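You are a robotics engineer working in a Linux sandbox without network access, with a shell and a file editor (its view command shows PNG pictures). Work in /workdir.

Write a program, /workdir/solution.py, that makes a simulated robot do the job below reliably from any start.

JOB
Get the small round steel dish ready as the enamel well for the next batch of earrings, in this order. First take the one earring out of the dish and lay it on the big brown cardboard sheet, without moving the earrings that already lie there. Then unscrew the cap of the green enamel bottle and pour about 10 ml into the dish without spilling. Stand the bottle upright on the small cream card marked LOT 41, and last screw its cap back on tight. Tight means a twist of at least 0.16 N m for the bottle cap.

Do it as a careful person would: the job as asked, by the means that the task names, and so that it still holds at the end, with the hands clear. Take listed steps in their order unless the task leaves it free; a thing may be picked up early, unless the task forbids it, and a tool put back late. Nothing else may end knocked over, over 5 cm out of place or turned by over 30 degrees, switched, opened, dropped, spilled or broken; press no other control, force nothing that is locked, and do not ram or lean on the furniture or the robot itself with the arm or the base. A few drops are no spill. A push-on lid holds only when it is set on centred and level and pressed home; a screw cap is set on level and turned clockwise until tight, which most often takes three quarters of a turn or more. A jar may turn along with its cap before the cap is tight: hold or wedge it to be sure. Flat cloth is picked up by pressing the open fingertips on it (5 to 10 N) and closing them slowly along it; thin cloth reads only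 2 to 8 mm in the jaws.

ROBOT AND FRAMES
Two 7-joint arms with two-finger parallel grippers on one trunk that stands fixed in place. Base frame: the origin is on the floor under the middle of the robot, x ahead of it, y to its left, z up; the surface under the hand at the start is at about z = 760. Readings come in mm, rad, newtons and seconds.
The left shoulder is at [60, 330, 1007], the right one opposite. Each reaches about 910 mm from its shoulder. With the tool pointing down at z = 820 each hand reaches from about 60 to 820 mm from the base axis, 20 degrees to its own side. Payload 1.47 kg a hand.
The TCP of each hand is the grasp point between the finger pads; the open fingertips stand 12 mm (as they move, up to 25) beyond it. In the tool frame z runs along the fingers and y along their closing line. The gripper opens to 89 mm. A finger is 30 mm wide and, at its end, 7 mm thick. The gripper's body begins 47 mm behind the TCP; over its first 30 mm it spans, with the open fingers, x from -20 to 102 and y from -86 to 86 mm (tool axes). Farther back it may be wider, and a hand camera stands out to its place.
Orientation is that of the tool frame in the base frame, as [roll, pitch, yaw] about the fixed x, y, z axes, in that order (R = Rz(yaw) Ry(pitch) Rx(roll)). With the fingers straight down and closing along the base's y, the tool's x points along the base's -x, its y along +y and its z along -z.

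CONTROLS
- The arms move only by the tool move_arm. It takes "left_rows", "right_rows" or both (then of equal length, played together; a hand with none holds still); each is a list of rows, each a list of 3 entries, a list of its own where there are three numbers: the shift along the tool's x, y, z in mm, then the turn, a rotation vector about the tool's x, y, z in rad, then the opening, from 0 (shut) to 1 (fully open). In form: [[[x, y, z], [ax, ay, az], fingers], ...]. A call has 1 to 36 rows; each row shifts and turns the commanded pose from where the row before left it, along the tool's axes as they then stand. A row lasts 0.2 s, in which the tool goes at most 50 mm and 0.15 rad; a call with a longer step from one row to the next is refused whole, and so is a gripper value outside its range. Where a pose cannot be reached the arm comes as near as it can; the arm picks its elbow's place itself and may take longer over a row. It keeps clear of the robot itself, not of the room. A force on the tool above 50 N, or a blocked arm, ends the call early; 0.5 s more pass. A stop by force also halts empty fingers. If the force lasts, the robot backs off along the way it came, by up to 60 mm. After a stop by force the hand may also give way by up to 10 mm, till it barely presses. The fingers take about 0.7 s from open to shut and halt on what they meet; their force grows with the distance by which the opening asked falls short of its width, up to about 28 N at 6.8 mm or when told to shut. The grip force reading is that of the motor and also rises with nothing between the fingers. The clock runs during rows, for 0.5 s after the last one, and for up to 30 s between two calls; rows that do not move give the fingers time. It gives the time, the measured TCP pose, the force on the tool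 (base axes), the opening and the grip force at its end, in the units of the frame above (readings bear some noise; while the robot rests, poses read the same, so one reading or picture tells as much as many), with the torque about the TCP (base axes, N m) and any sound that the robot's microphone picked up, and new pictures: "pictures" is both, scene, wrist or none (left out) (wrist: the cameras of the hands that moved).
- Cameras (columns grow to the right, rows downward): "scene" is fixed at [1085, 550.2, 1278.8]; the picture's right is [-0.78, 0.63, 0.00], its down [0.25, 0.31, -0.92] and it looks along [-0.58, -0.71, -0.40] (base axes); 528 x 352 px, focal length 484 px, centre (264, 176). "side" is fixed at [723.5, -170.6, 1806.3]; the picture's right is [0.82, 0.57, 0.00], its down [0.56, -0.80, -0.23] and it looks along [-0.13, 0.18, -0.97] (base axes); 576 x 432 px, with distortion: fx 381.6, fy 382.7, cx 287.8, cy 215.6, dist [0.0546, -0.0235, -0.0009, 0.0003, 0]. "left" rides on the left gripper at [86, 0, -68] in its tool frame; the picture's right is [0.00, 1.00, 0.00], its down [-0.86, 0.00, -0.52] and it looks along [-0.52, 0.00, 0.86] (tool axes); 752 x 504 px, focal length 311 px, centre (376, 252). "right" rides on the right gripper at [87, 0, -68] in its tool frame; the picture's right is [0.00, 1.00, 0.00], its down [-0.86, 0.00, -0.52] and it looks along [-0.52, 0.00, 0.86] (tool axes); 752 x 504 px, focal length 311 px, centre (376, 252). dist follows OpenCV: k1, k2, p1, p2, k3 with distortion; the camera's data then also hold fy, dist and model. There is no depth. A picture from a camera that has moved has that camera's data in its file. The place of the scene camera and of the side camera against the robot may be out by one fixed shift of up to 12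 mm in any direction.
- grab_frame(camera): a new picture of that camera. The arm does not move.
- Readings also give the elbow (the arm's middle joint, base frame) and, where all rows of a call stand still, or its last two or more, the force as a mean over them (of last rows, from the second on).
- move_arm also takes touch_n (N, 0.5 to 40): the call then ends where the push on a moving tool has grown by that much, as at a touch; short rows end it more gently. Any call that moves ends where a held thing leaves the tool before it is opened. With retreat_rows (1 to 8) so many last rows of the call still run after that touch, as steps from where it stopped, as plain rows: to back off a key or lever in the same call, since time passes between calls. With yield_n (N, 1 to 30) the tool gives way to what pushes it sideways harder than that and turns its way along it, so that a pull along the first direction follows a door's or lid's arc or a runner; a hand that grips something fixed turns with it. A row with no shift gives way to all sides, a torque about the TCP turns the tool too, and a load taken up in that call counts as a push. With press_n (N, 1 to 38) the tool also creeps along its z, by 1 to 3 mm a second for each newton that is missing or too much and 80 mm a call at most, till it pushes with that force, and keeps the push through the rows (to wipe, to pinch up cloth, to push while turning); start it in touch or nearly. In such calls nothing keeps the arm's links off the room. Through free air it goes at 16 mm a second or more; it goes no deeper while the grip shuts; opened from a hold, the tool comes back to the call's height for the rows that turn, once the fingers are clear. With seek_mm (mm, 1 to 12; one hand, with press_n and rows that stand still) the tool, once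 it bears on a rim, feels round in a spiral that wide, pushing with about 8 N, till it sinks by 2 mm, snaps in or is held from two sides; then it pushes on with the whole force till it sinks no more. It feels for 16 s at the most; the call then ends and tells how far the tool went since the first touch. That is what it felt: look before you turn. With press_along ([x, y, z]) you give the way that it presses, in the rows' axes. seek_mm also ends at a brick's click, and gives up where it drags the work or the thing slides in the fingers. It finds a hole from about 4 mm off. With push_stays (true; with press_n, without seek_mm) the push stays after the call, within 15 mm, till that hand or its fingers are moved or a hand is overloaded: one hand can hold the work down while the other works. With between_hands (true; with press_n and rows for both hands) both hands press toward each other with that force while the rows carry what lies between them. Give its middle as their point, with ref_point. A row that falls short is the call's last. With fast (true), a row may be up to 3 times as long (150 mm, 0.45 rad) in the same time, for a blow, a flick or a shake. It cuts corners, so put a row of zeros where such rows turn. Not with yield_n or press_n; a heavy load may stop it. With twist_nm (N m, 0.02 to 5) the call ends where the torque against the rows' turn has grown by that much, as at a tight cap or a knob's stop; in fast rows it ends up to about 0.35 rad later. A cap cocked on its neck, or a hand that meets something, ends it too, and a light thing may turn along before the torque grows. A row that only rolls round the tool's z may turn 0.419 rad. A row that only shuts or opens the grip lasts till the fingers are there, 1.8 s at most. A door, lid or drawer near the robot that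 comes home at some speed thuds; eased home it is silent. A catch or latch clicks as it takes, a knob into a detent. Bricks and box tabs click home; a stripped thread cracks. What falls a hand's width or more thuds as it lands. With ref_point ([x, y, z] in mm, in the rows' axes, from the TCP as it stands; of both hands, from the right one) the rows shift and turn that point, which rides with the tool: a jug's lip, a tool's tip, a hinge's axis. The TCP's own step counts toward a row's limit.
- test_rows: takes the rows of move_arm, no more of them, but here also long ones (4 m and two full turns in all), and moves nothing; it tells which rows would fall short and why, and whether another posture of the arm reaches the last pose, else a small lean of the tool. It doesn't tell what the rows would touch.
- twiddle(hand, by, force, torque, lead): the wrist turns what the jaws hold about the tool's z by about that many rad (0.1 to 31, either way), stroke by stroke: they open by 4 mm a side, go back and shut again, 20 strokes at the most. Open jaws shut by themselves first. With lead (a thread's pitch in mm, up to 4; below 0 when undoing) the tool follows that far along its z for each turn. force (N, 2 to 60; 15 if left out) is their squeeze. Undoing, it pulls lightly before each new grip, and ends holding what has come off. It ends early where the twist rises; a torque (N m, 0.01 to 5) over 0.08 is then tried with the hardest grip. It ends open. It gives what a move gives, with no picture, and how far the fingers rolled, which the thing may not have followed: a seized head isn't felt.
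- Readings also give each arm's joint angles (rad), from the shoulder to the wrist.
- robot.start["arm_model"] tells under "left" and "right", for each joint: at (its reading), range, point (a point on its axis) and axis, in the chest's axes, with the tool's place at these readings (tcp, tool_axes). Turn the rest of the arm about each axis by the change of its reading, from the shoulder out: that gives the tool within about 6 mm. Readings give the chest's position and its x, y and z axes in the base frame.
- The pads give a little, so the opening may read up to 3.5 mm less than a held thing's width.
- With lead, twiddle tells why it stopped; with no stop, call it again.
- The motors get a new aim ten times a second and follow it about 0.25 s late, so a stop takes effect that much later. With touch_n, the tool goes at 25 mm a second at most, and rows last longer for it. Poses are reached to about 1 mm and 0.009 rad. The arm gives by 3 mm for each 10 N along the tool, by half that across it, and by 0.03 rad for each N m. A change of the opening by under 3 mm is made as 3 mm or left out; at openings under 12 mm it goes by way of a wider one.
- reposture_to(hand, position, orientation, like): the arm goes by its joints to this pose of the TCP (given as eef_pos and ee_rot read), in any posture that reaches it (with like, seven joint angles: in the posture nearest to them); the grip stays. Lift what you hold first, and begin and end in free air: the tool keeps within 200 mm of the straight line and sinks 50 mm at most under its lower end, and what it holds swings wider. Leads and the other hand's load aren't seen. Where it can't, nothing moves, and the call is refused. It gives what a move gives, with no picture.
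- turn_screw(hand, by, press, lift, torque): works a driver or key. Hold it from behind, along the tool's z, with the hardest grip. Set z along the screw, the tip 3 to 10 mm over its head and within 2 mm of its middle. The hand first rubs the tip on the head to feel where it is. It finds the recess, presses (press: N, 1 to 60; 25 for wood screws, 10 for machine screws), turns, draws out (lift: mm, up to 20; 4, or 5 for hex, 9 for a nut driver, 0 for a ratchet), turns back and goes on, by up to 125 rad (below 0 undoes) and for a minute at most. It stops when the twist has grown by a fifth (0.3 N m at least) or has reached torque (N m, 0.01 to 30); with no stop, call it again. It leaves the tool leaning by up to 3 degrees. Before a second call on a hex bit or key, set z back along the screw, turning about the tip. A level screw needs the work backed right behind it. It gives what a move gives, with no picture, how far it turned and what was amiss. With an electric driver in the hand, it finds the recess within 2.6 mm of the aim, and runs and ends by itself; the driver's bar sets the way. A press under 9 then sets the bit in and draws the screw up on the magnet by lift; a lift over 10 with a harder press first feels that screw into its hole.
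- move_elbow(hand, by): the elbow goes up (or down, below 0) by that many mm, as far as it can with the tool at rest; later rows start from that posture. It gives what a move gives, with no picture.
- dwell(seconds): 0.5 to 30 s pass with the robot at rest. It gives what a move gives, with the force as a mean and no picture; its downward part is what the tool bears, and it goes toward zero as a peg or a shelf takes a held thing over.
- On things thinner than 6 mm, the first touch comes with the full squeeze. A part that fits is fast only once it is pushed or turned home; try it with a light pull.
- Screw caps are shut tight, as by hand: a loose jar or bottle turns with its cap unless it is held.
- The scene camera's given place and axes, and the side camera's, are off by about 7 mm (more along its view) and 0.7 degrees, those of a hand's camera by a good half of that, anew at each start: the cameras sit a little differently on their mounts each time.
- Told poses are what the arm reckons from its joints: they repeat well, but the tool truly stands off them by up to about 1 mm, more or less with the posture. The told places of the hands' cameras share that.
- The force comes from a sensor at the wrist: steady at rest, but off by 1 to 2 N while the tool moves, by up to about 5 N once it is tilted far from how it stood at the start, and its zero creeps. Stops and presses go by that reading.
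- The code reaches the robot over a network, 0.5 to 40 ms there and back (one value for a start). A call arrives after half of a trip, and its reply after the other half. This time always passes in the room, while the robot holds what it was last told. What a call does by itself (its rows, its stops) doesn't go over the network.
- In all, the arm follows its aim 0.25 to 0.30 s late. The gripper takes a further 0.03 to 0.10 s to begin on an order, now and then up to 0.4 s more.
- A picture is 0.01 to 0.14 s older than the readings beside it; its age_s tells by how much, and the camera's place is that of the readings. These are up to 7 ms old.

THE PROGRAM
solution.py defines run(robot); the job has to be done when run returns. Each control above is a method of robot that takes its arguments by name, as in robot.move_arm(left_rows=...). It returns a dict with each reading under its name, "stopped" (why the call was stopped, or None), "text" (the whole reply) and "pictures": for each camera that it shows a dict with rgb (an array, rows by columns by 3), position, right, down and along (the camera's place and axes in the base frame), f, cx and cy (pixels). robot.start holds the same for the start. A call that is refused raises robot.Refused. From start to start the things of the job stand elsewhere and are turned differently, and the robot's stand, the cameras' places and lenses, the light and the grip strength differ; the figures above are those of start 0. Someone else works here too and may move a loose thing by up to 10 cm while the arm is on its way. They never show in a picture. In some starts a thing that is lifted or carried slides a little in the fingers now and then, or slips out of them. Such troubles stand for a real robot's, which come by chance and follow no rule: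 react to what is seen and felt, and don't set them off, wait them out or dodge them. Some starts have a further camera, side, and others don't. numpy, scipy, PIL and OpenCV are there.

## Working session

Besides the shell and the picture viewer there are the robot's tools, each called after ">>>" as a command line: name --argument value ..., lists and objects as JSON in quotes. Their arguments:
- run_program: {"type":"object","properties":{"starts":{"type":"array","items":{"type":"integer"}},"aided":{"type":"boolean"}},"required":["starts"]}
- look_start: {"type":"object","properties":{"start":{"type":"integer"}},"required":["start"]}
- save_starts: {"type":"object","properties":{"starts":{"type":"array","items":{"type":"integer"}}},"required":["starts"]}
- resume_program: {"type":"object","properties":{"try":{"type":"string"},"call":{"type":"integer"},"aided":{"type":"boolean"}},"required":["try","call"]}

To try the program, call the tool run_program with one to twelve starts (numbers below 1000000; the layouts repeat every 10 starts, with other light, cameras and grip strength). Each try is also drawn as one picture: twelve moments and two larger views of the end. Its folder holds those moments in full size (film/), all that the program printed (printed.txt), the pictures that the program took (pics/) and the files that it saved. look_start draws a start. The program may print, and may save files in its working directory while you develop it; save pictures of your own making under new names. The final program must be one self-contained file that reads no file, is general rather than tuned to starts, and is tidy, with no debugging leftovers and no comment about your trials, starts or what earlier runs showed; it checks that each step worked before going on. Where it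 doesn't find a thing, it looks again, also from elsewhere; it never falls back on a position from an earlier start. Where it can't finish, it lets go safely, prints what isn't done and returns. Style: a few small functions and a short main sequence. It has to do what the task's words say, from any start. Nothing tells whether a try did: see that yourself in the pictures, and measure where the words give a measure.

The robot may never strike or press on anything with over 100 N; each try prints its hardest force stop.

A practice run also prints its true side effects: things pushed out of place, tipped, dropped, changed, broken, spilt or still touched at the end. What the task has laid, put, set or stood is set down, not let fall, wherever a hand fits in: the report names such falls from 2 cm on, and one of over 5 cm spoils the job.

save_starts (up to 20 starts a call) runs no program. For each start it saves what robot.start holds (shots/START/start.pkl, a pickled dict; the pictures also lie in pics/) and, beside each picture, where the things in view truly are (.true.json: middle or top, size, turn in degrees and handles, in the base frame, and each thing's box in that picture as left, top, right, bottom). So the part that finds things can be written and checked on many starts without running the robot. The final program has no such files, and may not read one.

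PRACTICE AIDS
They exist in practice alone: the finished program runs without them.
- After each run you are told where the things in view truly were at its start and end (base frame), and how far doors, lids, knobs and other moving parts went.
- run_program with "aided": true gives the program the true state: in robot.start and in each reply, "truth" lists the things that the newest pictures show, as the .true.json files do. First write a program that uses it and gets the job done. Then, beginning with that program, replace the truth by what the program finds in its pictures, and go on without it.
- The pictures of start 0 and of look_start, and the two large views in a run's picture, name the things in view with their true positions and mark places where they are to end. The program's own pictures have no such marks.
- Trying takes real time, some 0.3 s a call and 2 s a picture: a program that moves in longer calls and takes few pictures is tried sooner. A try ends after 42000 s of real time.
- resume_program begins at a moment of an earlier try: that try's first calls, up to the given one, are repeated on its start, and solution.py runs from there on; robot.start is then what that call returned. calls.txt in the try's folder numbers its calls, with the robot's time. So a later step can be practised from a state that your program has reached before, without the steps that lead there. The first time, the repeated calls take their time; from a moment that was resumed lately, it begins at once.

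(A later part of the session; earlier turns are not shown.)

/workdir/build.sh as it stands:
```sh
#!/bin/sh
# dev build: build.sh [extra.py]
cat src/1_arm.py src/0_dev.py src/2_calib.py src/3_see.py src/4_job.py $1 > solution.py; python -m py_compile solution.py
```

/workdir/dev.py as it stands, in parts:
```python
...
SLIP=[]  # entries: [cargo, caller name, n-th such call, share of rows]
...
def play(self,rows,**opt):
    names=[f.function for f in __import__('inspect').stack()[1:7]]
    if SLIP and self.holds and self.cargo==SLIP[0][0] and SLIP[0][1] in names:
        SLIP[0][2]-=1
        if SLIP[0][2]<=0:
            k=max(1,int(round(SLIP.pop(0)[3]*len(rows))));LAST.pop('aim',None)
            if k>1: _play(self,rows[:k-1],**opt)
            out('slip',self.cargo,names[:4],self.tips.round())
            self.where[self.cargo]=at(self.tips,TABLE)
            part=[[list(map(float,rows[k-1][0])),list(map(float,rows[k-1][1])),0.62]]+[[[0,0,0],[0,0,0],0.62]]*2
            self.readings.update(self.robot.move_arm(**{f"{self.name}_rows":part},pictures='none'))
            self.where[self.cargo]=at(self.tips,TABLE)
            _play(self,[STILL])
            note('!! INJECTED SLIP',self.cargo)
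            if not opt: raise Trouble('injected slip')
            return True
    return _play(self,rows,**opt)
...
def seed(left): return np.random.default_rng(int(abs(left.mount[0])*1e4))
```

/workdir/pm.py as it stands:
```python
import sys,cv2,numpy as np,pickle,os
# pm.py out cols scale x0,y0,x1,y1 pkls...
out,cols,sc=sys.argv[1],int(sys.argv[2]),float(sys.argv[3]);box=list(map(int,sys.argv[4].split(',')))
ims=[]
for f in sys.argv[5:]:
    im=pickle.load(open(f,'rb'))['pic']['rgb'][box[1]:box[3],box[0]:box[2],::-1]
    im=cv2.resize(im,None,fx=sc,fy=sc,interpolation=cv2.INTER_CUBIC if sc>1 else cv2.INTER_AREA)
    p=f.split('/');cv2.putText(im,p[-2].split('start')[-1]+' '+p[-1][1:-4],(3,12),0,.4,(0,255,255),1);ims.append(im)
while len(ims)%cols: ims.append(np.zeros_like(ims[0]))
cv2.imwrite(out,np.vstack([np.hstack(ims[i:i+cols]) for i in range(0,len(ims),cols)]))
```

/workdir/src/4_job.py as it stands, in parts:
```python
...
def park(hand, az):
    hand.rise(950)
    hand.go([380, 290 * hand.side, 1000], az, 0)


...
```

```bash
cd /workdir; sed -n '/INJECTED/,/hold_bottle\/take/p' runs/029_start65/log.txt | cut -c1-210 | head -40;  sed -n '/INJECTED/,$p' runs/029_start62/log.txt | cut -c1-210 | head -22; sed -n '/INJECTED/,$p' runs/029_start63/log.txt | cut -c1-210 | head -18
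```

```text
!! INJECTED SLIP bottle
!! TROUBLE fetch_bottle injected slip
  52.3 l find_upright/locate go [444.0, -45.0, 1068.0, 316.0, 35.0] err [-0.0, 0.1, -0.9] 0.4 gap 42>42.0 F [-0.9, 0.2, 0.1] Mz 0.03  
     TRUE green earring (593.0, -112.0, 769.0, 88.0, 14)
     TRUE green enamel bottle (552.0, -45.0, 777.0, -69.0, 90)
     TRUE steel dish (595.0, -113.0, 774.0, 88.0, 0)
    pic 10 find_upright-locate 
      green [509.7 -62.1 776.2] [0.93 0.36 0.  ] 0.99 0.0
  55.6 l turn_up/take_off_bench go [554.0, -45.0, 890.0, 381.0, -20.0] err [-0.3, -0.5, -0.7] 0.4 gap 56>55.9 F [0.4, -0.2, -0.6] Mz -0.01  
  59.8 l turn_up/take_off_bench go [554.0, -45.0, 800.0, 381.0, -20.0] err [-1.2, 0.4, -0.6] 0.3 gap 56>55.9 F [0.0, -0.4, 0.2] Mz -0.01 {'touch_n': 2} 
  63.7 l take_off_bench/touch_down go [561.0, -41.0, 773.0, 381.0, -20.0] err [0.5, -1.2, 27.7] 0.2 gap 56>55.9 F [-0.1, -0.2, 0.4] Mz 0.0 {'touch_n': 2} STOP  the force on the tool changed by as much as was as
  64.5 l turn_up/take_off_bench go [561.0, -42.0, 802.0, 381.0, -20.0] err [-0.1, 0.5, 0.3] 0.1 gap 56>55.9 F [0.0, 0.0, 0.2] Mz 0.0  
  65.7 l take/grip at [561.2, -42.2, 802.4] [381.0, -20.0] gap 0>32.9 F [0.2, -0.2, 0.1] Mz 0.0  
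  67.9 l turn_up/set_down go [553.0, -45.0, 930.0, 381.0, -20.0] err [-0.4, -0.0, -0.0] 0.4 gap 0>32.9 F [-0.1, 0.0, -0.5] Mz 0.0  
  70.6 l turn_up/set_down go [390.0, -150.0, 930.0, 305.0, -20.0] err [1.0, -0.6, -0.1] 0.6 gap 0>32.9 F [0.3, -0.1, -0.4] Mz 0.0  
  74.6 l turn_up/set_down go [390.0, -150.0, 830.0, 305.0, 70.0] err [-0.3, -0.2, 0.4] 0.5 gap 0>32.9 F [-0.5, -0.2, -0.8] Mz 0.07  
  78.8 l set_down/touch_down go [376.0, -131.0, 764.0, 305.0, 70.0] err [0.4, -0.4, 51.7] 0.1 gap 0>32.9 F [-0.2, 0.1, 0.4] Mz 0.01 {'touch_n': 2} STOP  the force on the tool changed by as much as was asked; th
  79.7 l set_down/grip at [376.4, -131.1, 815.7] [305.0, 70.0] gap 50>49.9 F [-0.3, 0.1, 0.1] Mz 0.02  
  81.5 l set_down/rise go [376.0, -131.0, 930.0, 305.0, 70.0] err [0.4, 0.5, -1.0] 0.1 gap 50>49.9 F [-0.1, 0.1, -0.1] Mz 0.0  
  82.8 l find_upright/rise go [377.0, -131.0, 930.0, 305.0, 70.0] err [-0.1, 0.2, 0.1] 0.4 gap 42>42.0 F [-0.4, 0.3, 0.0] Mz 0.02  
  84.5 l find_upright/locate go [346.0, -86.0, 1068.0, 304.0, 35.0] err [-0.4, -0.5, 1.0] 0.4 gap 42>42.0 F [-0.3, -0.1, 0.3] Mz 0.02  
     TRUE green enamel bottle (392.0, -152.0, 806.0, -147.0, 0)
    pic 11 find_upright-locate 
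      green [ 392.8 -152.6  760. ] [0. 0. 1.] 0.99 0.0
  88.7 l hand_over_bottle/fetch_bottle go [390.0, -20.0, 990.0, 420.0, 0.0] err [0.6, 0.4, -0.6] 0.6 gap 42>42.0 F [0.0, 0.1, -0.1] Mz 0.0  
  89.8 r step_back/grip at [400.2, -329.6, 920.1] [80.0, 84.0] gap 70>70.0 F [0.3, -0.5, -1.1] Mz 0.01  
  90.8 r hold_bottle/step_back go [390.0, -388.0, 942.0, 80.0, 84.0] err [-0.4, 0.4, -0.2] 0.2 gap 70>70.0 F [0.7, -0.4, -1.0] Mz 0.06  
  92.3 r hold_bottle/locate go [349.0, -317.0, 970.0, 75.0, 65.0] err [0.1, -0.1, 0.3] 0.3 gap 70>70.0 F [0.7, -0.8, -1.0] Mz 0.08  
    pic 12 hold_bottle-locate 
      green [ 393.9 -150.4  760. ] [0. 0. 1.] 0.98 0.0
  94.3 r hand_over_bottle/hold_bottle go [375.0, -223.0, 760.0, 75.0, 84.0] err [-0.1, 0.7, 0.7] 0.4 gap 70>70.0 F [0.4, -0.6, -1.3] Mz 0.04  
    pic 13 hand_over_bottle-hold_bottle 
      green [ 394.  -149.9  760. ] [0. 0. 1.] 0.99 0.0
  95.5 r hand_over_bottle/hold_bottle go [386.0, -179.0, 760.0, 75.0, 84.0] err [1.3, -0.5, -0.4] 0.3 gap 70>70.0 F [0.6, -0.6, -1.0] Mz 0.05  
    pic 14 hand_over_bottle-hold_bottle 
      green [ 394.  -149.9  760. ] [0. 0. 1.] 0.98 0.0
  97.0 r hand_over_bottle/hold_bottle go [394.0, -150.0, 760.0, 75.0, 84.0] err [-0.5, -0.3, -0.3] 0.2 gap 70>70.0 F [0.5, -0.8, -0.9] Mz 0.05  
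  98.2 r take/grip at [391.1, -158.9, 810.7] [75.0, 84.0] gap 0>31.9 F [0.3, -0.5, -0.9] Mz 0.04  
  100.5 l unscrew/come_over_neck go [393.0, -150.0, 930.0, 397.0, 0.0] err [-0.3, -0.2, 0.4] 0.2 gap 36>36.0 F [0.2, -0.1, 0.1] Mz 0.0  
  102.5 l unscrew/come_over_neck go [393.0, -150.0, 888.0, 397.0, 0.0] err [-0.5, -0.3, -0.7] 0.0 gap 36>36.0 F [0.0, 0.0, 0.1] Mz 0.0  
!! INJECTED SLIP bottle
!! TROUBLE fetch_bottle injected slip
  48.0 l find_upright/locate go [736.0, 89.0, 1068.0, 340.0, 35.0] err [1.8, 1.0, 0.4] 0.3 gap 42>41.6 F [0.3, 1.6, -0.9] Mz -0.1  
     TRUE green enamel bottle (815.0, 130.0, 777.0, -19.0, 90)
    pic 10 find_upright-locate 
      green [800.6  86.9 776.2] [0.34 0.94 0.  ] 0.98 0.0
  50.9 l turn_up/take_off_bench go [817.0, 132.0, 890.0, 385.0, 40.0] err [-0.8, -1.1, -0.4] 0.2 gap 56>55.7 F [-0.1, 2.0, -0.7] Mz -0.14  
  55.2 l turn_up/take_off_bench go [817.0, 132.0, 800.0, 385.0, 40.0] err [-1.0, -0.4, 0.9] 0.1 gap 56>55.7 F [0.1, 2.3, 1.0] Mz -0.17 {'touch_n': 2} 
  56.3 l take_off_bench/touch_down go [801.0, 124.0, 770.0, 385.0, 40.0] err [0.2, 0.0, 49.9] 0.1 gap 56>55.7 F [-0.1, 2.5, 0.2] Mz -0.18 {'touch_n': 2} STOP  the force on the tool changed by as much as was ask
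  57.1 l turn_up/take_off_bench go [801.0, 124.0, 821.0, 385.0, 40.0] err [0.0, -0.4, -0.2] 0.1 gap 56>55.7 F [-0.1, 2.0, -0.9] Mz -0.14  
  58.2 l take/grip at [801.2, 123.7, 821.1] [385.0, 40.0] gap 0>0.0 F [-0.2, 2.2, -0.7] Mz -0.17  
  59.6 l take/grip at [801.2, 123.7, 821.1] [385.0, 40.0] gap 56>56.0 F [-0.2, 2.1, -0.7] Mz -0.15  
!! TROUBLE fetch_bottle the fingers missed the bottle
  61.3 l find_upright/rise go [801.0, 124.0, 930.0, 385.0, 40.0] err [-0.1, -0.1, -0.1] 0.0 gap 42>41.9 F [0.0, 2.2, -0.8] Mz -0.16  
  63.9 l find_upright/locate go [740.0, 151.0, 1068.0, 345.0, 35.0] err [0.8, 0.4, 0.2] 0.2 gap 42>41.9 F [0.5, 1.6, -0.7] Mz -0.11  
    pic 11 find_upright-locate 
      green [799.3  88.  776.2] [0.33 0.94 0.  ] 0.99 0.0
  66.0 l turn_up/take_off_bench go [815.0, 133.0, 890.0, 385.0, 40.0] err [-0.6, -0.3, 0.1] 0.3 gap 56>56.0 F [-0.5, 2.2, -0.7] Mz -0.17  
  70.6 l turn_up/take_off_bench go [815.0, 133.0, 800.0, 385.0, 40.0] err [-0.3, 0.1, 1.0] 0.1 gap 56>56.0 F [-0.1, 2.4, -0.6] Mz -0.18 {'touch_n': 2} STOP  the force on the tool changed by as much as was asked
  71.4 l turn_up/take_off_bench go [800.0, 126.0, 821.0, 385.0, 40.0] err [-0.2, -0.1, -0.2] 0.1 gap 56>56.0 F [-0.3, 2.2, -0.3] Mz -0.17  
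  72.5 l take/grip at [799.8, 125.8, 821.1] [385.0, 40.0] gap 0>0.0 F [-0.3, 2.0, -0.5] Mz -0.15  
  73.7 l take/grip at [799.8, 125.8, 821.1] [385.0, 40.0] gap 56>56.0 F [-0.3, 2.2, -0.4] Mz -0.16  
!! INJECTED SLIP bottle
!! TROUBLE fetch_bottle injected slip
  50.9 l find_upright/locate go [781.0, 207.0, 1058.0, 350.0, 41.0] err [-1.0, 0.1, 0.3] 0.0 gap 42>41.6 F [0.5, 0.2, -0.4] Mz -0.06  
     TRUE green enamel bottle (885.0, 129.0, 777.0, -170.0, 90)
    pic 10 find_upright-locate 
      green [879.7 172.9 776.2] [ 0.17 -0.98  0.  ] 1.0 0.0
  54.0 l turn_up/take_off_bench go [888.0, 126.0, 890.0, 306.0, 56.0] err [0.4, -0.2, -1.6] 0.2 gap 56>55.6 F [0.2, 0.1, -0.3] Mz -0.02  
  57.6 l turn_up/take_off_bench go [888.0, 126.0, 800.0, 306.0, 56.0] err [0.5, -0.4, 22.4] 0.2 gap 56>55.6 F [-0.1, -0.3, 0.0] Mz 0.02 {'touch_n': 2} STOP  the force on the tool changed by as much as was asked
  58.4 l turn_up/take_off_bench go [876.0, 143.0, 838.0, 306.0, 56.0] err [-0.4, 0.8, 0.5] 0.1 gap 56>55.6 F [0.1, 0.1, -0.2] Mz -0.01  
  59.6 l take/grip at [875.6, 143.4, 837.9] [306.0, 56.0] gap 0>0.0 F [0.3, -0.1, -0.2] Mz -0.02  
  60.8 l take/grip at [875.6, 143.4, 837.9] [306.0, 56.0] gap 56>56.0 F [0.1, -0.2, -0.4] Mz 0.01  
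!! TROUBLE fetch_bottle the fingers missed the bottle
  62.4 l find_upright/rise go [876.0, 143.0, 930.0, 306.0, 56.0] err [0.3, 0.3, 0.1] 0.1 gap 42>42.0 F [0.3, -0.1, -0.4] Mz -0.02  
  64.3 l find_upright/locate go [767.0, 156.0, 1048.0, 346.0, 46.0] err [-0.5, -0.5, 0.9] 0.6 gap 42>42.0 F [0.0, -0.4, -0.5] Mz -0.02  
    pic 11 find_upright-locate 
      green [879.4 174.9 776.2] [ 0.17 -0.98  0.  ] 1.0 0.0
      green [ 972.6 -392.6  776.2] [-0.12  0.99  0.  ] 0.5 0.0
  67.2 l turn_up/take_off_bench go [888.0, 128.0, 890.0, 306.0, 56.0] err [0.8, 2.1, -0.4] 0.4 gap 56>56.0 F [0.0, -0.1, -0.2] Mz 0.01  
```

```bash
cd /workdir; ls runs/029_start62/k* | head -12; python pm.py v/a.png 2 1.0 0,0,752,504 runs/029_start62/k010* runs/029_start63/k010* runs/029_start65/k010* runs/029_start65/k011*
```

```text
runs/029_start62/k001_look_around-survey.pkl
runs/029_start62/k002_look_around-survey.pkl
runs/029_start62/k003_look_around-survey.pkl
runs/029_start62/k004_look_around-survey.pkl
runs/029_start62/k005_look_around-survey.pkl
runs/029_start62/k006_look_around-survey.pkl
runs/029_start62/k007_find_upright-locate.pkl
runs/029_start62/k008_fetch_bottle-take_by_cap.pkl
runs/029_start62/k009_fetch_bottle-take_by_cap.pkl
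runs/029_start62/k010_find_upright-locate.pkl
runs/029_start62/k011_find_upright-locate.pkl
runs/029_start62/k012_find_upright-locate.pkl
```

View /workdir/v/a.png

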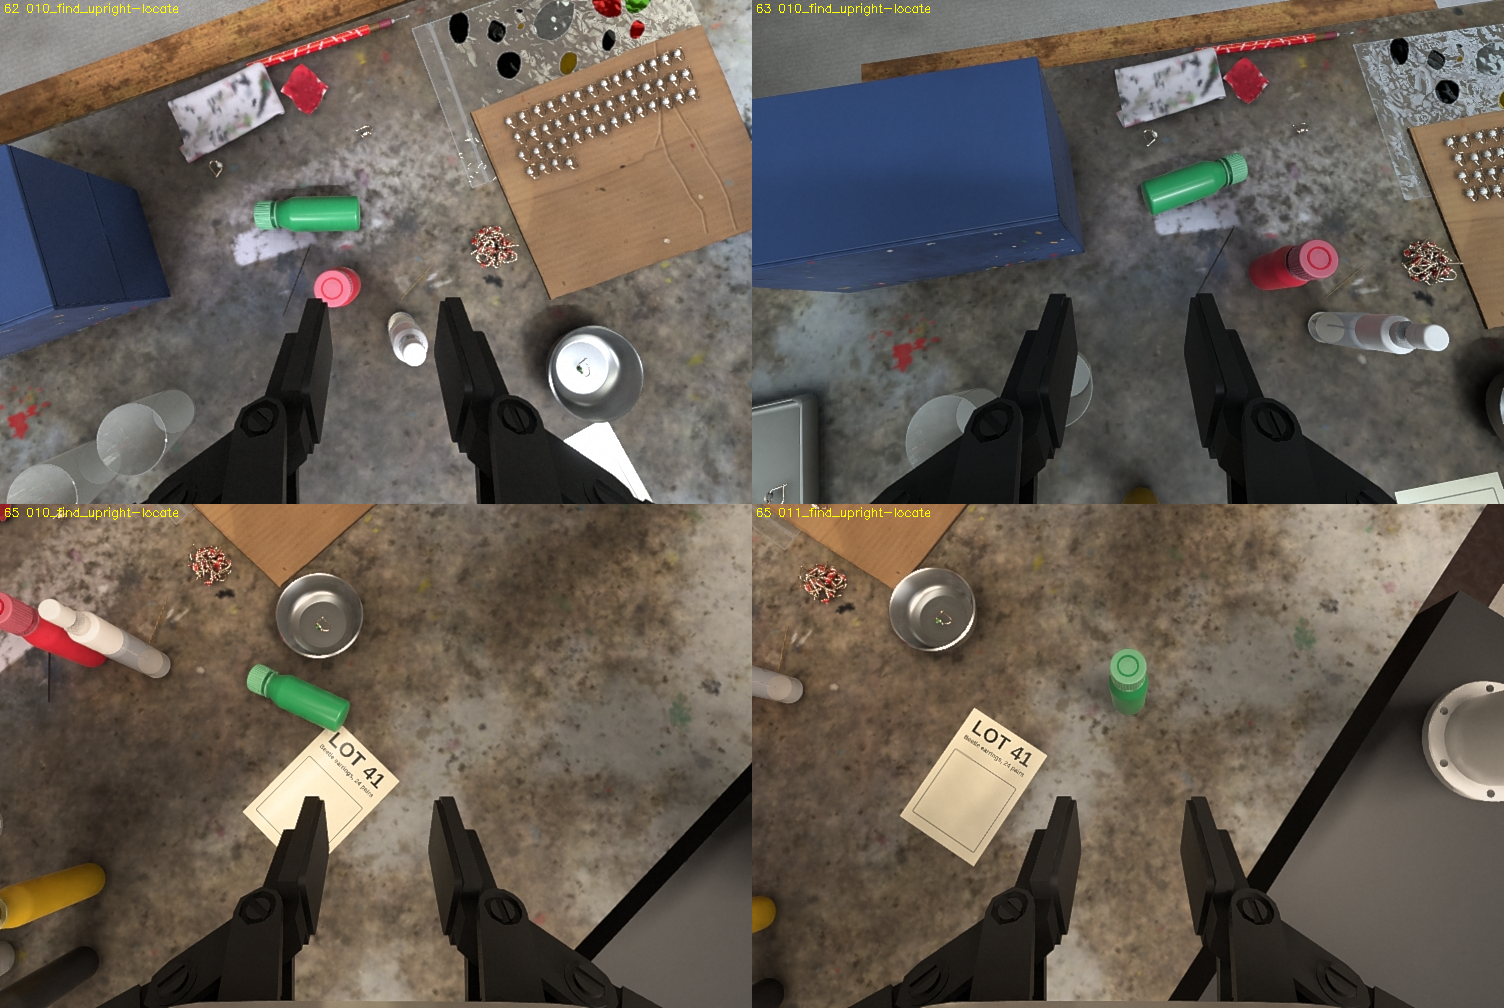

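```bash
cd /workdir; sed -i "s#SLIP\[0\]\[1\] in names:#SLIP[0][1] in '/'.join(names):#" dev.py
cat > e21.py <<'E'
def arm(left,right):
    r=seed(left);k=r.integers(4)
    SLIP.append(['cap',*[('go/persist/open_bottle',1),('go/persist/open_bottle',2),('come_over_neck',1),('come_over_neck',2)][k],r.uniform(0.2,1)])
STEPS=(STEPS[0],('arm',arm),('p',lambda l,r:park(r,80)),STEPS[2],STEPS[4],STEPS[5])
E
cat dev.py e21.py > v/x.py; ./build.sh v/x.py
```

```text
(no output)
```

>>> run_program --starts '[60,61,64,66,67,69]' --aided true

```text
start 60: the program ran to its end; ended at 205 s after 130 calls; force stops 0; side effects: enamel green/cap tipped; picture: runs/030_start60/film.png
truly, at the start (base frame, mm): green earring middle [590.0, -60.0, 769.0], turned 90.0 degrees; cardboard sheet middle [758.0, -183.0, 762.0], turned 90.0 degrees; green enamel bottle middle [639.0, 145.0, 806.0], turned -72.0 degrees; steel dish middle [590.0, -60.0, 774.0], turned 90.0 degrees; lot card middle [480.0, 20.0, 760.0], turned 90.0 degrees; bottle cap middle [570.0, 275.0, 852.0], turned 90.0 degrees; bottle cap middle [515.0, 330.0, 852.0], turned 90.0 degrees; bottle cap middle [639.0, 145.0, 848.0], turned -72.0 degrees; yellow enamel bottle middle [570.0, 275.0, 808.0], turned 90.0 degrees; black enamel bottle middle [515.0, 330.0, 808.0], turned 90.0 degrees; spray button middle [685.0, 87.0, 861.0], slid to -0.0 (shut 0.0, open 5.0); bottle cap middle [575.0, 385.0, 852.0], turned 90.0 degrees; bottle cap middle [510.0, 450.0, 864.0], turned -90.0 degrees; thinner spray bottle middle [685.0, 87.0, 805.0], turned 30.0 degrees; white enamel bottle middle [575.0, 385.0, 808.0], turned 90.0 degrees; bottle cap middle [742.0, 125.0, 837.0], turned 90.0 degrees
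truly, at the end (base frame, mm): green earring middle [590.0, -60.0, 769.0], turned 90.0 degrees; cardboard sheet middle [758.0, -183.0, 762.0], turned 90.0 degrees; green enamel bottle middle [477.0, 20.0, 807.0], turned -70.0 degrees; steel dish middle [590.0, -60.0, 774.0], turned 90.0 degrees; lot card middle [480.0, 20.0, 760.0], turned 90.0 degrees; bottle cap middle [381.0, 173.0, 767.0], turned -178.0 degrees; bottle cap middle [515.0, 330.0, 852.0], turned 90.0 degrees; spray button middle [685.0, 87.0, 861.0], slid to -0.0 (shut 0.0, open 5.0); bottle cap middle [570.0, 275.0, 852.0], turned 90.0 degrees; black enamel bottle middle [515.0, 330.0, 808.0], turned 90.0 degrees; thinner spray bottle middle [685.0, 87.0, 805.0], turned 30.0 degrees; yellow enamel bottle middle [570.0, 275.0, 808.0], turned 90.0 degrees; red earring middle [713.0, -24.0, 772.0], turned -55.0 degrees; red earring middle [717.0, -12.0, 765.0], turned 136.0 degrees; red earring middle [712.0, -23.0, 762.0], turned 94.0 degrees; red earring middle [715.0, -25.0, 769.0], turned -87.0 degrees
truly, parts that move: spray button slides from 0 (shut) to 5 (open) mm: -0 at the start, -0 to -0 on the way, -0 at the end
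Not done: screw the cap on tight (the left hand cannot reach [477.  24. 930.]).

start 61: the program ran to its end; ended at 252 s after 200 calls; force stops 0; side effects: enamel green tipped; enamel green/cap tipped; picture: runs/030_start61/film.png
truly, at the start (base frame, mm): green earring middle [640.0, -60.0, 769.0], turned 90.0 degrees; cardboard sheet middle [808.0, -183.0, 762.0], turned 90.0 degrees; green enamel bottle middle [718.0, 210.0, 806.0], turned 7.0 degrees; steel dish middle [640.0, -60.0, 774.0], turned 90.0 degrees; lot card middle [532.0, 69.0, 760.0], turned -114.0 degrees; bottle cap middle [565.0, 330.0, 852.0], turned 90.0 degrees; bottle cap middle [620.0, 275.0, 852.0], turned 90.0 degrees; black enamel bottle middle [565.0, 330.0, 808.0], turned 90.0 degrees; yellow enamel bottle middle [620.0, 275.0, 808.0], turned 90.0 degrees; bottle cap middle [560.0, 450.0, 864.0], turned -90.0 degrees; bottle cap middle [625.0, 385.0, 852.0], turned 90.0 degrees; bottle cap middle [718.0, 210.0, 848.0], turned 7.0 degrees; white enamel bottle middle [625.0, 385.0, 808.0], turned 90.0 degrees; hardener bottle middle [560.0, 450.0, 814.0], turned -90.0 degrees; spray button middle [735.0, 87.0, 861.0], slid to -0.0 (shut 0.0, open 5.0); thinner spray bottle middle [735.0, 87.0, 805.0], turned 30.0 degrees
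truly, at the end (base frame, mm): green earring middle [640.0, -60.0, 769.0], turned 90.0 degrees; cardboard sheet middle [808.0, -183.0, 762.0], turned 90.0 degrees; green enamel bottle middle [447.0, -154.0, 777.0], turned -96.0 degrees; steel dish middle [640.0, -60.0, 774.0], turned 90.0 degrees; lot card middle [532.0, 69.0, 760.0], turned -114.0 degrees; bottle cap middle [283.0, -547.0, 773.0], turned 101.0 degrees; bottle cap middle [565.0, 330.0, 852.0], turned 90.0 degrees; bottle cap middle [620.0, 275.0, 852.0], turned 90.0 degrees; black enamel bottle middle [565.0, 330.0, 808.0], turned 90.0 degrees; yellow enamel bottle middle [620.0, 275.0, 808.0], turned 90.0 degrees; bottle cap middle [625.0, 385.0, 852.0], turned 90.0 degrees; bottle cap middle [560.0, 450.0, 864.0], turned -90.0 degrees; white enamel bottle middle [625.0, 385.0, 808.0], turned 90.0 degrees; hardener bottle middle [560.0, 450.0, 814.0], turned -90.0 degrees; spray button middle [735.0, 87.0, 861.0], slid to -0.0 (shut 0.0, open 5.0); cigarette butt middle [625.0, -440.0, 767.0], turned -20.0 degrees
truly, parts that move: spray button slides from 0 (shut) to 5 (open) mm: -0 at the start, -0 to -0 on the way, -0 at the end
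Not done: stand the bottle on the card, screw the cap on tight (the bottle is not to be seen).

start 64: the program ran to its end; ended at 249 s after 149 calls; force stops 0; side effects: none; picture: runs/030_start64/film.png
truly, at the start (base frame, mm): cardboard sheet middle [758.0, -234.0, 762.0], turned 90.0 degrees; green enamel bottle middle [828.0, 103.0, 806.0], turned -35.0 degrees; steel dish middle [590.0, -110.0, 774.0], turned 90.0 degrees; lot card middle [471.0, 1.0, 760.0], turned 84.0 degrees; bottle cap middle [515.0, 280.0, 852.0], turned 90.0 degrees; bottle cap middle [570.0, 225.0, 852.0], turned 90.0 degrees; black enamel bottle middle [515.0, 280.0, 808.0], turned 90.0 degrees; bottle cap middle [510.0, 400.0, 864.0], turned -90.0 degrees; bottle cap middle [575.0, 335.0, 852.0], turned 90.0 degrees; yellow enamel bottle middle [570.0, 225.0, 808.0], turned 90.0 degrees; white enamel bottle middle [575.0, 335.0, 808.0], turned 90.0 degrees; hardener bottle middle [510.0, 400.0, 814.0], turned -90.0 degrees; spray button middle [685.0, 36.0, 861.0], slid to -0.0 (shut 0.0, open 5.0)
truly, at the end (base frame, mm): green earring middle [590.0, -111.0, 769.0], turned 90.0 degrees; cardboard sheet middle [758.0, -234.0, 762.0], turned 90.0 degrees; green enamel bottle middle [468.0, 0.0, 807.0], turned -30.0 degrees; steel dish middle [590.0, -110.0, 774.0], turned 90.0 degrees; lot card middle [471.0, 1.0, 760.0], turned 84.0 degrees; bottle cap middle [380.0, 169.0, 767.0], turned 0.0 degrees; bottle cap middle [515.0, 280.0, 852.0], turned 90.0 degrees; bottle cap middle [570.0, 225.0, 852.0], turned 90.0 degrees; black enamel bottle middle [515.0, 280.0, 808.0], turned 90.0 degrees; spray button middle [685.0, 36.0, 861.0],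 slid to -0.0 (shut 0.0, open 5.0); yellow enamel bottle middle [570.0, 225.0, 808.0], turned 90.0 degrees; thinner spray bottle middle [685.0, 36.0, 805.0], turned 30.0 degrees; bottle cap middle [575.0, 335.0, 852.0], turned 90.0 degrees; bottle cap middle [510.0, 400.0, 864.0], turned -90.0 degrees; white enamel bottle middle [575.0, 335.0, 808.0], turned 90.0 degrees; hardener bottle middle [510.0, 400.0, 814.0], turned -90.0 degrees
truly, parts that move: spray button slides from 0 (shut) to 5 (open) mm: -0 at the start, -0 to -0 on the way, -0 at the end; blanks drawer slides from 0 (shut) to 85 (open) mm: -0 at the start, -0 to -0 on the way, -0 at the end
Not done: screw the cap on tight (the left hand cannot reach [468.  -2. 930.]).

start 66: the program ran to its end; ended at 167 s after 97 calls; force stops 0; side effects: enamel green is still touched; picture: runs/030_start66/film.png
truly, at the start (base frame, mm): green earring middle [590.0, -61.0, 769.0], turned 90.0 degrees; cardboard sheet middle [758.0, -184.0, 762.0], turned 90.0 degrees; green enamel bottle middle [818.0, 239.0, 806.0], turned -128.0 degrees; steel dish middle [590.0, -60.0, 774.0], turned 90.0 degrees; lot card middle [488.0, -102.0, 760.0], turned 0.0 degrees; bottle cap middle [515.0, 330.0, 852.0], turned 90.0 degrees; bottle cap middle [570.0, 275.0, 852.0], turned 90.0 degrees; spray button middle [685.0, 86.0, 861.0], slid to -0.0 (shut 0.0, open 5.0); black enamel bottle middle [515.0, 330.0, 808.0], turned 90.0 degrees; yellow enamel bottle middle [570.0, 275.0, 808.0], turned 90.0 degrees; bottle cap middle [575.0, 385.0, 852.0], turned 90.0 degrees; bottle cap middle [510.0, 450.0, 864.0], turned -90.0 degrees; thinner spray bottle middle [685.0, 86.0, 805.0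], turned 30.0 degrees; white enamel bottle middle [575.0, 385.0, 808.0], turned 90.0 degrees; hardener bottle middle [510.0, 450.0, 814.0], turned -90.0 degrees; cigarette butt middle [575.0, -441.0, 767.0], turned -20.0 degrees
truly, at the end (base frame, mm): green earring middle [590.0, -61.0, 769.0], turned 90.0 degrees; cardboard sheet middle [758.0, -184.0, 762.0], turned 90.0 degrees; green enamel bottle middle [456.0, -130.0, 963.0], turned -121.0 degrees; steel dish middle [590.0, -60.0, 774.0], turned 90.0 degrees; lot card middle [488.0, -102.0, 760.0], turned 0.0 degrees; bottle cap middle [379.0, 169.0, 767.0], turned 134.0 degrees; bottle cap middle [515.0, 330.0, 852.0], turned 90.0 degrees; bottle cap middle [570.0, 275.0, 852.0], turned 90.0 degrees; black enamel bottle middle [515.0, 330.0, 808.0], turned 90.0 degrees; yellow enamel bottle middle [570.0, 275.0, 808.0], turned 90.0 degrees; bottle cap middle [575.0, 385.0, 852.0], turned 90.0 degrees; bottle cap middle [510.0, 450.0, 864.0], turned -90.0 degrees; white enamel bottle middle [575.0, 385.0, 808.0], turned 90.0 degrees; spray button middle [685.0, 86.0, 861.0], slid to -0.0 (shut 0.0, open 5.0); hardener bottle middle [510.0, 450.0, 814.0], turned -90.0 degrees; red earring middle [713.0, -25.0, 772.0], turned -55.0 degrees
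truly, parts that move: spray button slides from 0 (shut) to 5 (open) mm: -0 at the start, -0 to -0 on the way, -0 at the end
Not done: stand the bottle on the card, screw the cap on tight (stopped in row 8 (right hand): the arm was blocked (forearm on something outside); the commanded pose is now the measured one).

start 67: the program ran to its end; ended at 324 s after 200 calls; force stops 0; side effects: none; picture: runs/030_start67/film.png
truly, at the start (base frame, mm): cardboard sheet middle [808.0, -184.0, 762.0], turned 90.0 degrees; green enamel bottle middle [542.0, 141.0, 806.0], turned -92.0 degrees; steel dish middle [640.0, -60.0, 774.0], turned 90.0 degrees; lot card middle [542.0, 58.0, 760.0], turned -104.0 degrees; bottle cap middle [542.0, 141.0, 848.0], turned -92.0 degrees; bottle cap middle [565.0, 330.0, 852.0], turned 90.0 degrees; bottle cap middle [620.0, 275.0, 852.0], turned 90.0 degrees; black enamel bottle middle [565.0, 330.0, 808.0], turned 90.0 degrees; yellow enamel bottle middle [620.0, 275.0, 808.0], turned 90.0 degrees; bottle cap middle [625.0, 385.0, 852.0], turned 90.0 degrees; bottle cap middle [560.0, 450.0, 864.0], turned -90.0 degrees; spray button middle [735.0, 86.0, 861.0], slid to -0.0 (shut 0.0, open 5.0); white enamel bottle middle [625.0, 385.0, 808.0], turned 90.0 degrees; hardener bottle middle [560.0, 450.0, 814.0], turned -90.0 degrees; thinner spray bottle middle [735.0, 86.0, 805.0], turned 30.0 degrees; bottle cap middle [792.0, 125.0, 837.0], turned 90.0 degrees
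truly, at the end (base frame, mm): green earring middle [640.0, -61.0, 769.0], turned 90.0 degrees; cardboard sheet middle [808.0, -184.0, 762.0], turned 90.0 degrees; green enamel bottle middle [542.0, 57.0, 807.0], turned -91.0 degrees; steel dish middle [640.0, -60.0, 774.0], turned 90.0 degrees; lot card middle [542.0, 58.0, 760.0], turned -104.0 degrees; bottle cap middle [381.0, 172.0, 767.0], turned -56.0 degrees; bottle cap middle [565.0, 330.0, 852.0], turned 90.0 degrees; spray button middle [735.0, 86.0, 861.0], slid to -0.0 (shut 0.0, open 5.0); bottle cap middle [620.0, 275.0, 852.0], turned 90.0 degrees; black enamel bottle middle [565.0, 330.0, 808.0], turned 90.0 degrees; thinner spray bottle middle [735.0, 86.0, 805.0], turned 30.0 degrees; yellow enamel bottle middle [620.0, 275.0, 808.0], turned 90.0 degrees; red earring middle [763.0, -25.0, 772.0], turned -55.0 degrees; red earring middle [762.0, -34.0, 768.0], turned -22.0 degrees; red earring middle [765.0, -26.0, 769.0], turned -87.0 degrees; red earring middle [762.0, -23.0, 762.0], turned 94.0 degrees
truly, parts that move: spray button slides from 0 (shut) to 5 (open) mm: -0 at the start, -0 to -0 on the way, -0 at the end
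Not done: screw the cap on tight (stopped in row 5 (right hand): the arm was blocked (forearm on something outside); the commanded pose is now the measured one).

start 69: the program ran to its end; ended at 280 s after 180 calls; force stops 7, the hardest at 56 N; side effects: none; picture: runs/030_start69/film.png
truly, at the start (base frame, mm): green earring middle [590.0, -10.0, 769.0], turned 90.0 degrees; cardboard sheet middle [758.0, -133.0, 762.0], turned 90.0 degrees; green enamel bottle middle [677.0, 252.0, 806.0], turned 153.0 degrees; steel dish middle [590.0, -10.0, 774.0], turned 90.0 degrees; lot card middle [511.0, 104.0, 760.0], turned 76.0 degrees; bottle cap middle [515.0, 380.0, 852.0], turned 90.0 degrees; bottle cap middle [570.0, 325.0, 852.0], turned 90.0 degrees; black enamel bottle middle [515.0, 380.0, 808.0], turned 90.0 degrees; yellow enamel bottle middle [570.0, 325.0, 808.0], turned 90.0 degrees; bottle cap middle [575.0, 435.0, 852.0], turned 90.0 degrees; bottle cap middle [510.0, 500.0, 864.0], turned -90.0 degrees; bottle cap middle [677.0, 252.0, 848.0], turned 153.0 degrees; spray button middle [684.0, 137.0, 861.0], slid to -0.0 (shut 0.0, open 5.0); white enamel bottle middle [575.0, 435.0, 808.0], turned 90.0 degrees; hardener bottle middle [510.0, 500.0, 814.0], turned -90.0 degrees; cigarette butt middle [575.0, -390.0, 767.0], turned -20.0 degrees
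truly, at the end (base frame, mm): green earring middle [590.0, -10.0, 769.0], turned 90.0 degrees; cardboard sheet middle [758.0, -133.0, 762.0], turned 90.0 degrees; green enamel bottle middle [510.0, 106.0, 807.0], turned 151.0 degrees; steel dish middle [590.0, -10.0, 774.0], turned 90.0 degrees; lot card middle [511.0, 105.0, 760.0], turned 76.0 degrees; bottle cap middle [379.0, 170.0, 767.0], turned -27.0 degrees; spray button middle [684.0, 137.0, 861.0], slid to -0.0 (shut 0.0, open 5.0); bottle cap middle [570.0, 325.0, 852.0], turned 90.0 degrees; bottle cap middle [515.0, 380.0, 852.0], turned 90.0 degrees; thinner spray bottle middle [684.0, 137.0, 805.0], turned 30.0 degrees; yellow enamel bottle middle [570.0, 325.0, 808.0], turned 90.0 degrees; black enamel bottle middle [515.0, 380.0, 808.0], turned 90.0 degrees; red earring middle [712.0, 26.0, 772.0], turned -55.0 degrees; red earring middle [712.0, 17.0, 768.0], turned -22.0 degrees; red earring middle [715.0, 25.0, 769.0], turned -87.0 degrees; red earring middle [713.0, 16.0, 762.0], turned -101.0 degrees
truly, parts that move: spray button slides from 0 (shut) to 5 (open) mm: -0 at the start, -0 to -0 on the way, -0 at the end
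Not done: screw the cap on tight (stopped in row 3 (right hand): the force on the tool passed its limit at 53 N (the readings are from after the stop) (hand on the other arm); the commanded pose is now the measured one).
```

```bash
cd /workdir; for s in 66 61; do echo == $s $(cat runs/030_start$s/res.txt); sed -n '/open_bottle\/go\|INJECTED\|===== stand_on/,$p' runs/030_start$s/log.txt | cut -c1-250 | sed 's/; the commanded.*//' | head -36; done
```

```text
== 66
===== stand_on_card
  118.2 r set_on_card/rise go [350.0, -158.0, 880.0, 75.0, 84.0] err [0.2, -0.7, 0.0] 0.1 gap 0>32.0 F [3.3, -0.5, -1.3] Mz 0.49  
  119.8 r set_on_card/locate go [465.0, -233.0, 971.0, 80.0, 50.0] err [0.0, 0.8, -0.2] 0.2 gap 0>32.0 F [2.0, -0.6, -0.7] Mz 0.23  
     TRUE green enamel bottle (465.0, -234.0, 852.0, -121.0, 33)
    pic 13 set_on_card-locate 
      card [ 488. -102.  760.] [128.  88.] 190
  122.7 r stand_on_card/set_on_card go [488.0, -102.0, 810.0, 75.0, 84.0] err [-4.5, -31.2, 0.9] 8.9 gap 0>32.0 F [2.6, -0.6, -1.0] Mz 0.38  STOP  the arm was blocked (forearm on something outside)
!! TROUBLE set_on_card stopped in row 8 (right hand): the arm was blocked (forearm on something outside)
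  123.5 r set_on_card/rise go [481.0, -142.0, 880.0, 76.0, 75.0] err [-0.2, 0.2, 0.3] 0.2 gap 0>32.0 F [2.8, -0.6, -1.0] Mz 0.41  
  124.8 r set_on_card/locate go [465.0, -234.0, 971.0, 80.0, 50.0] err [-0.5, -0.4, -0.2] 0.2 gap 0>32.0 F [2.1, -0.5, -0.6] Mz 0.25  
    pic 14 set_on_card-locate 
      card [ 488. -102.  760.] [128.  88.] 210
  127.8 r stand_on_card/set_on_card go [488.0, -102.0, 810.0, 75.0, 84.0] err [-2.4, -24.1, 0.6] 6.8 gap 0>31.7 F [3.0, -0.7, -1.1] Mz 0.45  STOP  the arm was blocked (forearm on something outside)
!! TROUBLE set_on_card stopped in row 8 (right hand): the arm was blocked (forearm on something outside)
  128.6 r set_on_card/rise go [483.0, -135.0, 880.0, 76.0, 77.0] err [-0.1, 0.1, -0.6] 0.2 gap 0>31.7 F [3.1, -0.6, -1.1] Mz 0.46  
  130.1 r set_on_card/locate go [465.0, -234.0, 971.0, 80.0, 50.0] err [-0.2, -0.3, 0.3] 0.2 gap 0>31.7 F [2.2, -0.4, -0.7] Mz 0.25  
     TRUE green enamel bottle (464.0, -237.0, 852.0, -119.0, 31)
    pic 15 set_on_card-locate 
      card [ 488.  -101.5  760. ] [127.  88.] 220
  133.4 r stand_on_card/set_on_card go [488.0, -102.0, 810.0, 75.0, 84.0] err [-1.5, -18.7, 0.4] 5.4 gap 0>31.7 F [3.1, -0.5, -1.0] Mz 0.46  STOP  the arm was blocked (forearm on something outside)
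!! TROUBLE set_on_card stopped in row 9 (right hand): the arm was blocked (forearm on something outside)
  134.2 r set_on_card/rise go [484.0, -129.0, 880.0, 76.0, 79.0] err [-0.1, -0.3, -0.2] 0.2 gap 0>31.7 F [2.7, -0.9, -1.2] Mz 0.41  
  135.7 r set_on_card/locate go [465.0, -234.0, 971.0, 80.0, 50.0] err [-0.4, -0.3, -0.4] 0.1 gap 0>31.7 F [2.6, -0.5, -0.3] Mz 0.3  
    pic 16 set_on_card-locate 
      card [ 488. -102.  760.] [ 88. 127.] 210
  138.9 r stand_on_card/set_on_card go [488.0, -102.0, 810.0, 75.0, 84.0] err [-1.5, -13.3, 13.1] 4.0 gap 0>31.7 F [3.0, -0.9, -1.3] Mz 0.45  STOP  the arm was blocked (forearm on something outside)
!! TROUBLE set_on_card stopped in row 8 (right hand): the arm was blocked (forearm on something outside)
  140.2 l let_go/set_down go [380.0, 170.0, 870.0, 430.0, 0.0] err [-0.2, 0.4, -0.3] 0.1 gap 0>26.4 F [0.0, 0.0, -0.1] Mz 0.02  
  141.0 l let_go/set_down go [380.0, 170.0, 870.0, 430.0, 0.0] err [0.0, -0.5, 0.7] 0.1 gap 0>26.4 F [0.2, 0.0, -0.3] Mz 0.01  
  141.8 l let_go/set_down go [380.0, 170.0, 865.0, 430.0, 0.0] err [0.6, 0.2, 0.0] 0.1 gap 0>26.4 F [0.3, 0.1, 0.0] Mz 0.02  
  149.6 l set_down/touch_down go [381.0, 170.0, 780.0, 430.0, 0.0] SHORT err [-0.2, 0.4, 55.9] 0.4 gap 0>26.4 F [0.2, -0.2, 0.1] Mz 0.02 {'touch_n': 2} 
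  157.2 l set_down/touch_down at [380.4, 170.4, 786.2] [430.0, 0.0] gap 0>26.4 F [-0.2, -0.1, 0.4] Mz 0.01 {'touch_n': 2} STOP  the force on the tool changed by as much as was asked
  158.4 l set_down/grip at [380.4, 170.4, 786.2] [430.0, 0.0] gap 50>49.5 F [-0.1, 0.1, -0.1] Mz 0.01  
  160.6 l set_down/rise go [380.0, 170.0, 930.0, 430.0, 0.0] err [-1.0, -0.4, 0.0] 0.3 gap 50>49.5 F [0.1, -0.3, -0.1] Mz 0.02  
  161.3 l let_go/grip at [379.5, 170.0, 930.2] [430.0, 0.0] gap 50>49.5 F [-0.2, -0.2, -0.1] Mz 0.01  
  162.1 l let_go/rise go [380.0, 170.0, 950.0, 430.0, 0.0] err [0.0, 0.5, -0.1] 0.2 gap 50>49.5 F [0.2, -0.3, 0.0] Mz 0.01  
== 61 slip cap ['go', 'persist', 'open_bottle', 'run'] [384. 10. 877.]
!! INJECTED SLIP cap
!! TROUBLE go injected slip
  109.1 l open_bottle go [380.0, 170.0, 830.0, 430.0, -0.0] err [0.4, 0.5, 0.0] 0.1 gap 0>0.0 F [0.0, -0.3, 0.4] Mz 0.01  
===== stand_on_card
  110.5 r set_on_card/rise go [385.0, -158.0, 880.0, 75.0, 84.0] err [-0.2, 0.0, -0.2] 0.2 gap 0>0.0 F [0.1, 0.4, -0.5] Mz 0.06  STOP  the held thing left the tool
!! TROUBLE set_on_card stopped in row 4 (right hand): the held thing left the tool
  111.9 r step_back/grip at [384.5, -158.3, 879.9] [75.0, 84.0] gap 70>70.1 F [0.2, 0.2, -0.3] Mz 0.07  
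  112.8 r hold_bottle/step_back go [369.0, -216.0, 901.0, 75.0, 84.0] err [-0.5, -0.6, 0.5] 0.3 gap 70>70.1 F [-0.1, 0.1, -0.6] Mz 0.02  
  114.0 r hold_bottle/locate go [347.0, -298.0, 970.0, 75.0, 65.0] err [0.6, 0.2, -0.3] 0.2 gap 70>70.1 F [0.2, 0.2, 0.0] Mz 0.05  
     TRUE green enamel bottle (447.0, -154.0, 777.0, -96.0, 90)
    pic 13 hold_bottle-locate 
      green [ 416.6 -182.8  760. ] [0. 0. 1.] 0.43 0.23
  115.6 r hold_bottle/locate go [322.0, -391.0, 1058.0, 75.0, 65.0] err [-0.0, 0.1, -0.5] 0.3 gap 70>70.1 F [0.0, 0.1, -0.5] Mz 0.03  
    pic 14 hold_bottle-locate 
      green [ 417.2 -181.4  760. ] [0. 0. 1.] 0.45 0.21
  118.6 r hold_bottle/locate go [111.0, -270.0, 1085.0, 50.0, 65.0] SHORT err [111.7, -63.4, -14.9] 14.0 gap 70>70.1 F [-0.2, 0.3, -0.3] Mz 0.01  
    pic 15 hold_bottle-locate 
      green [ 412.6 -173.3  760. ] [0. 0. 1.] 0.51 0.21
  121.0 r hold_bottle/locate go [481.0, -339.0, 1085.0, 90.0, 65.0] err [0.8, -0.0, -0.2] 0.2 gap 70>70.1 F [0.0, -0.2, 0.1] Mz 0.01  
    pic 16 hold_bottle-locate 
      green [ 434.4 -173.8  760. ] [0. 0. 1.] 0.52 0.24
  123.2 r hold_bottle/locate go [291.0, -450.0, 1085.0, 50.0, 65.0] err [-0.6, 0.0, 0.5] 0.4 gap 70>70.1 F [0.0, 0.5, -0.3] Mz 0.03  
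    pic 17 hold_bottle-locate 
      green [ 414.3 -178.6  760. ] [0. 0. 1.] 0.43 0.17
  125.0 r hold_bottle/locate go [301.0, -519.0, 1085.0, 90.0, 65.0] err [0.5, 0.5, 0.3] 0.5 gap 70>70.1 F [0.2, 0.2, -0.1] Mz 0.04  
    pic 18 hold_bottle-locate 
      green [ 416.7 -182.9  760. ] [0. 0. 1.] 0.41 0.16
!! TROUBLE hold_bottle the bottle is not to be seen
  125.8 r step_back/grip at [301.4, -493.9, 977.5] [90.0, 65.0] gap 70>70.1 F [-0.1, 0.2, -0.1] Mz 0.01  
  126.8 r hold_bottle/step_back go [302.0, -548.0, 1018.0, 90.0, 65.0] err [-0.1, -0.0, 0.3] 0.7 gap 70>70.1 F [-0.2, 0.0, -0.2] Mz -0.01  
  129.5 r hold_bottle/locate go [347.0, -298.0, 970.0, 75.0, 65.0] err [1.1, 0.6, 1.3] 0.2 gap 70>70.1 F [-0.3, 0.2, -0.2] Mz 0.0  
    pic 19 hold_bottle-locate 
      green [ 419.1 -181.3  760. ] [0. 0. 1.] 0.43 0.23
  131.2 r hold_bottle/locate go [322.0, -391.0, 1058.0, 75.0, 65.0] err [-0.9, -0.8, 0.1] 0.4 gap 70>70.1 F [0.3, 0.1, -0.2] Mz 0.06  
    pic 20 hold_bottle-locate 
      green [ 416.5 -178.8  760. ] [0. 0. 1.] 0.44 0.21cat: runs/030_start66/res.txt: No such file or directory
```

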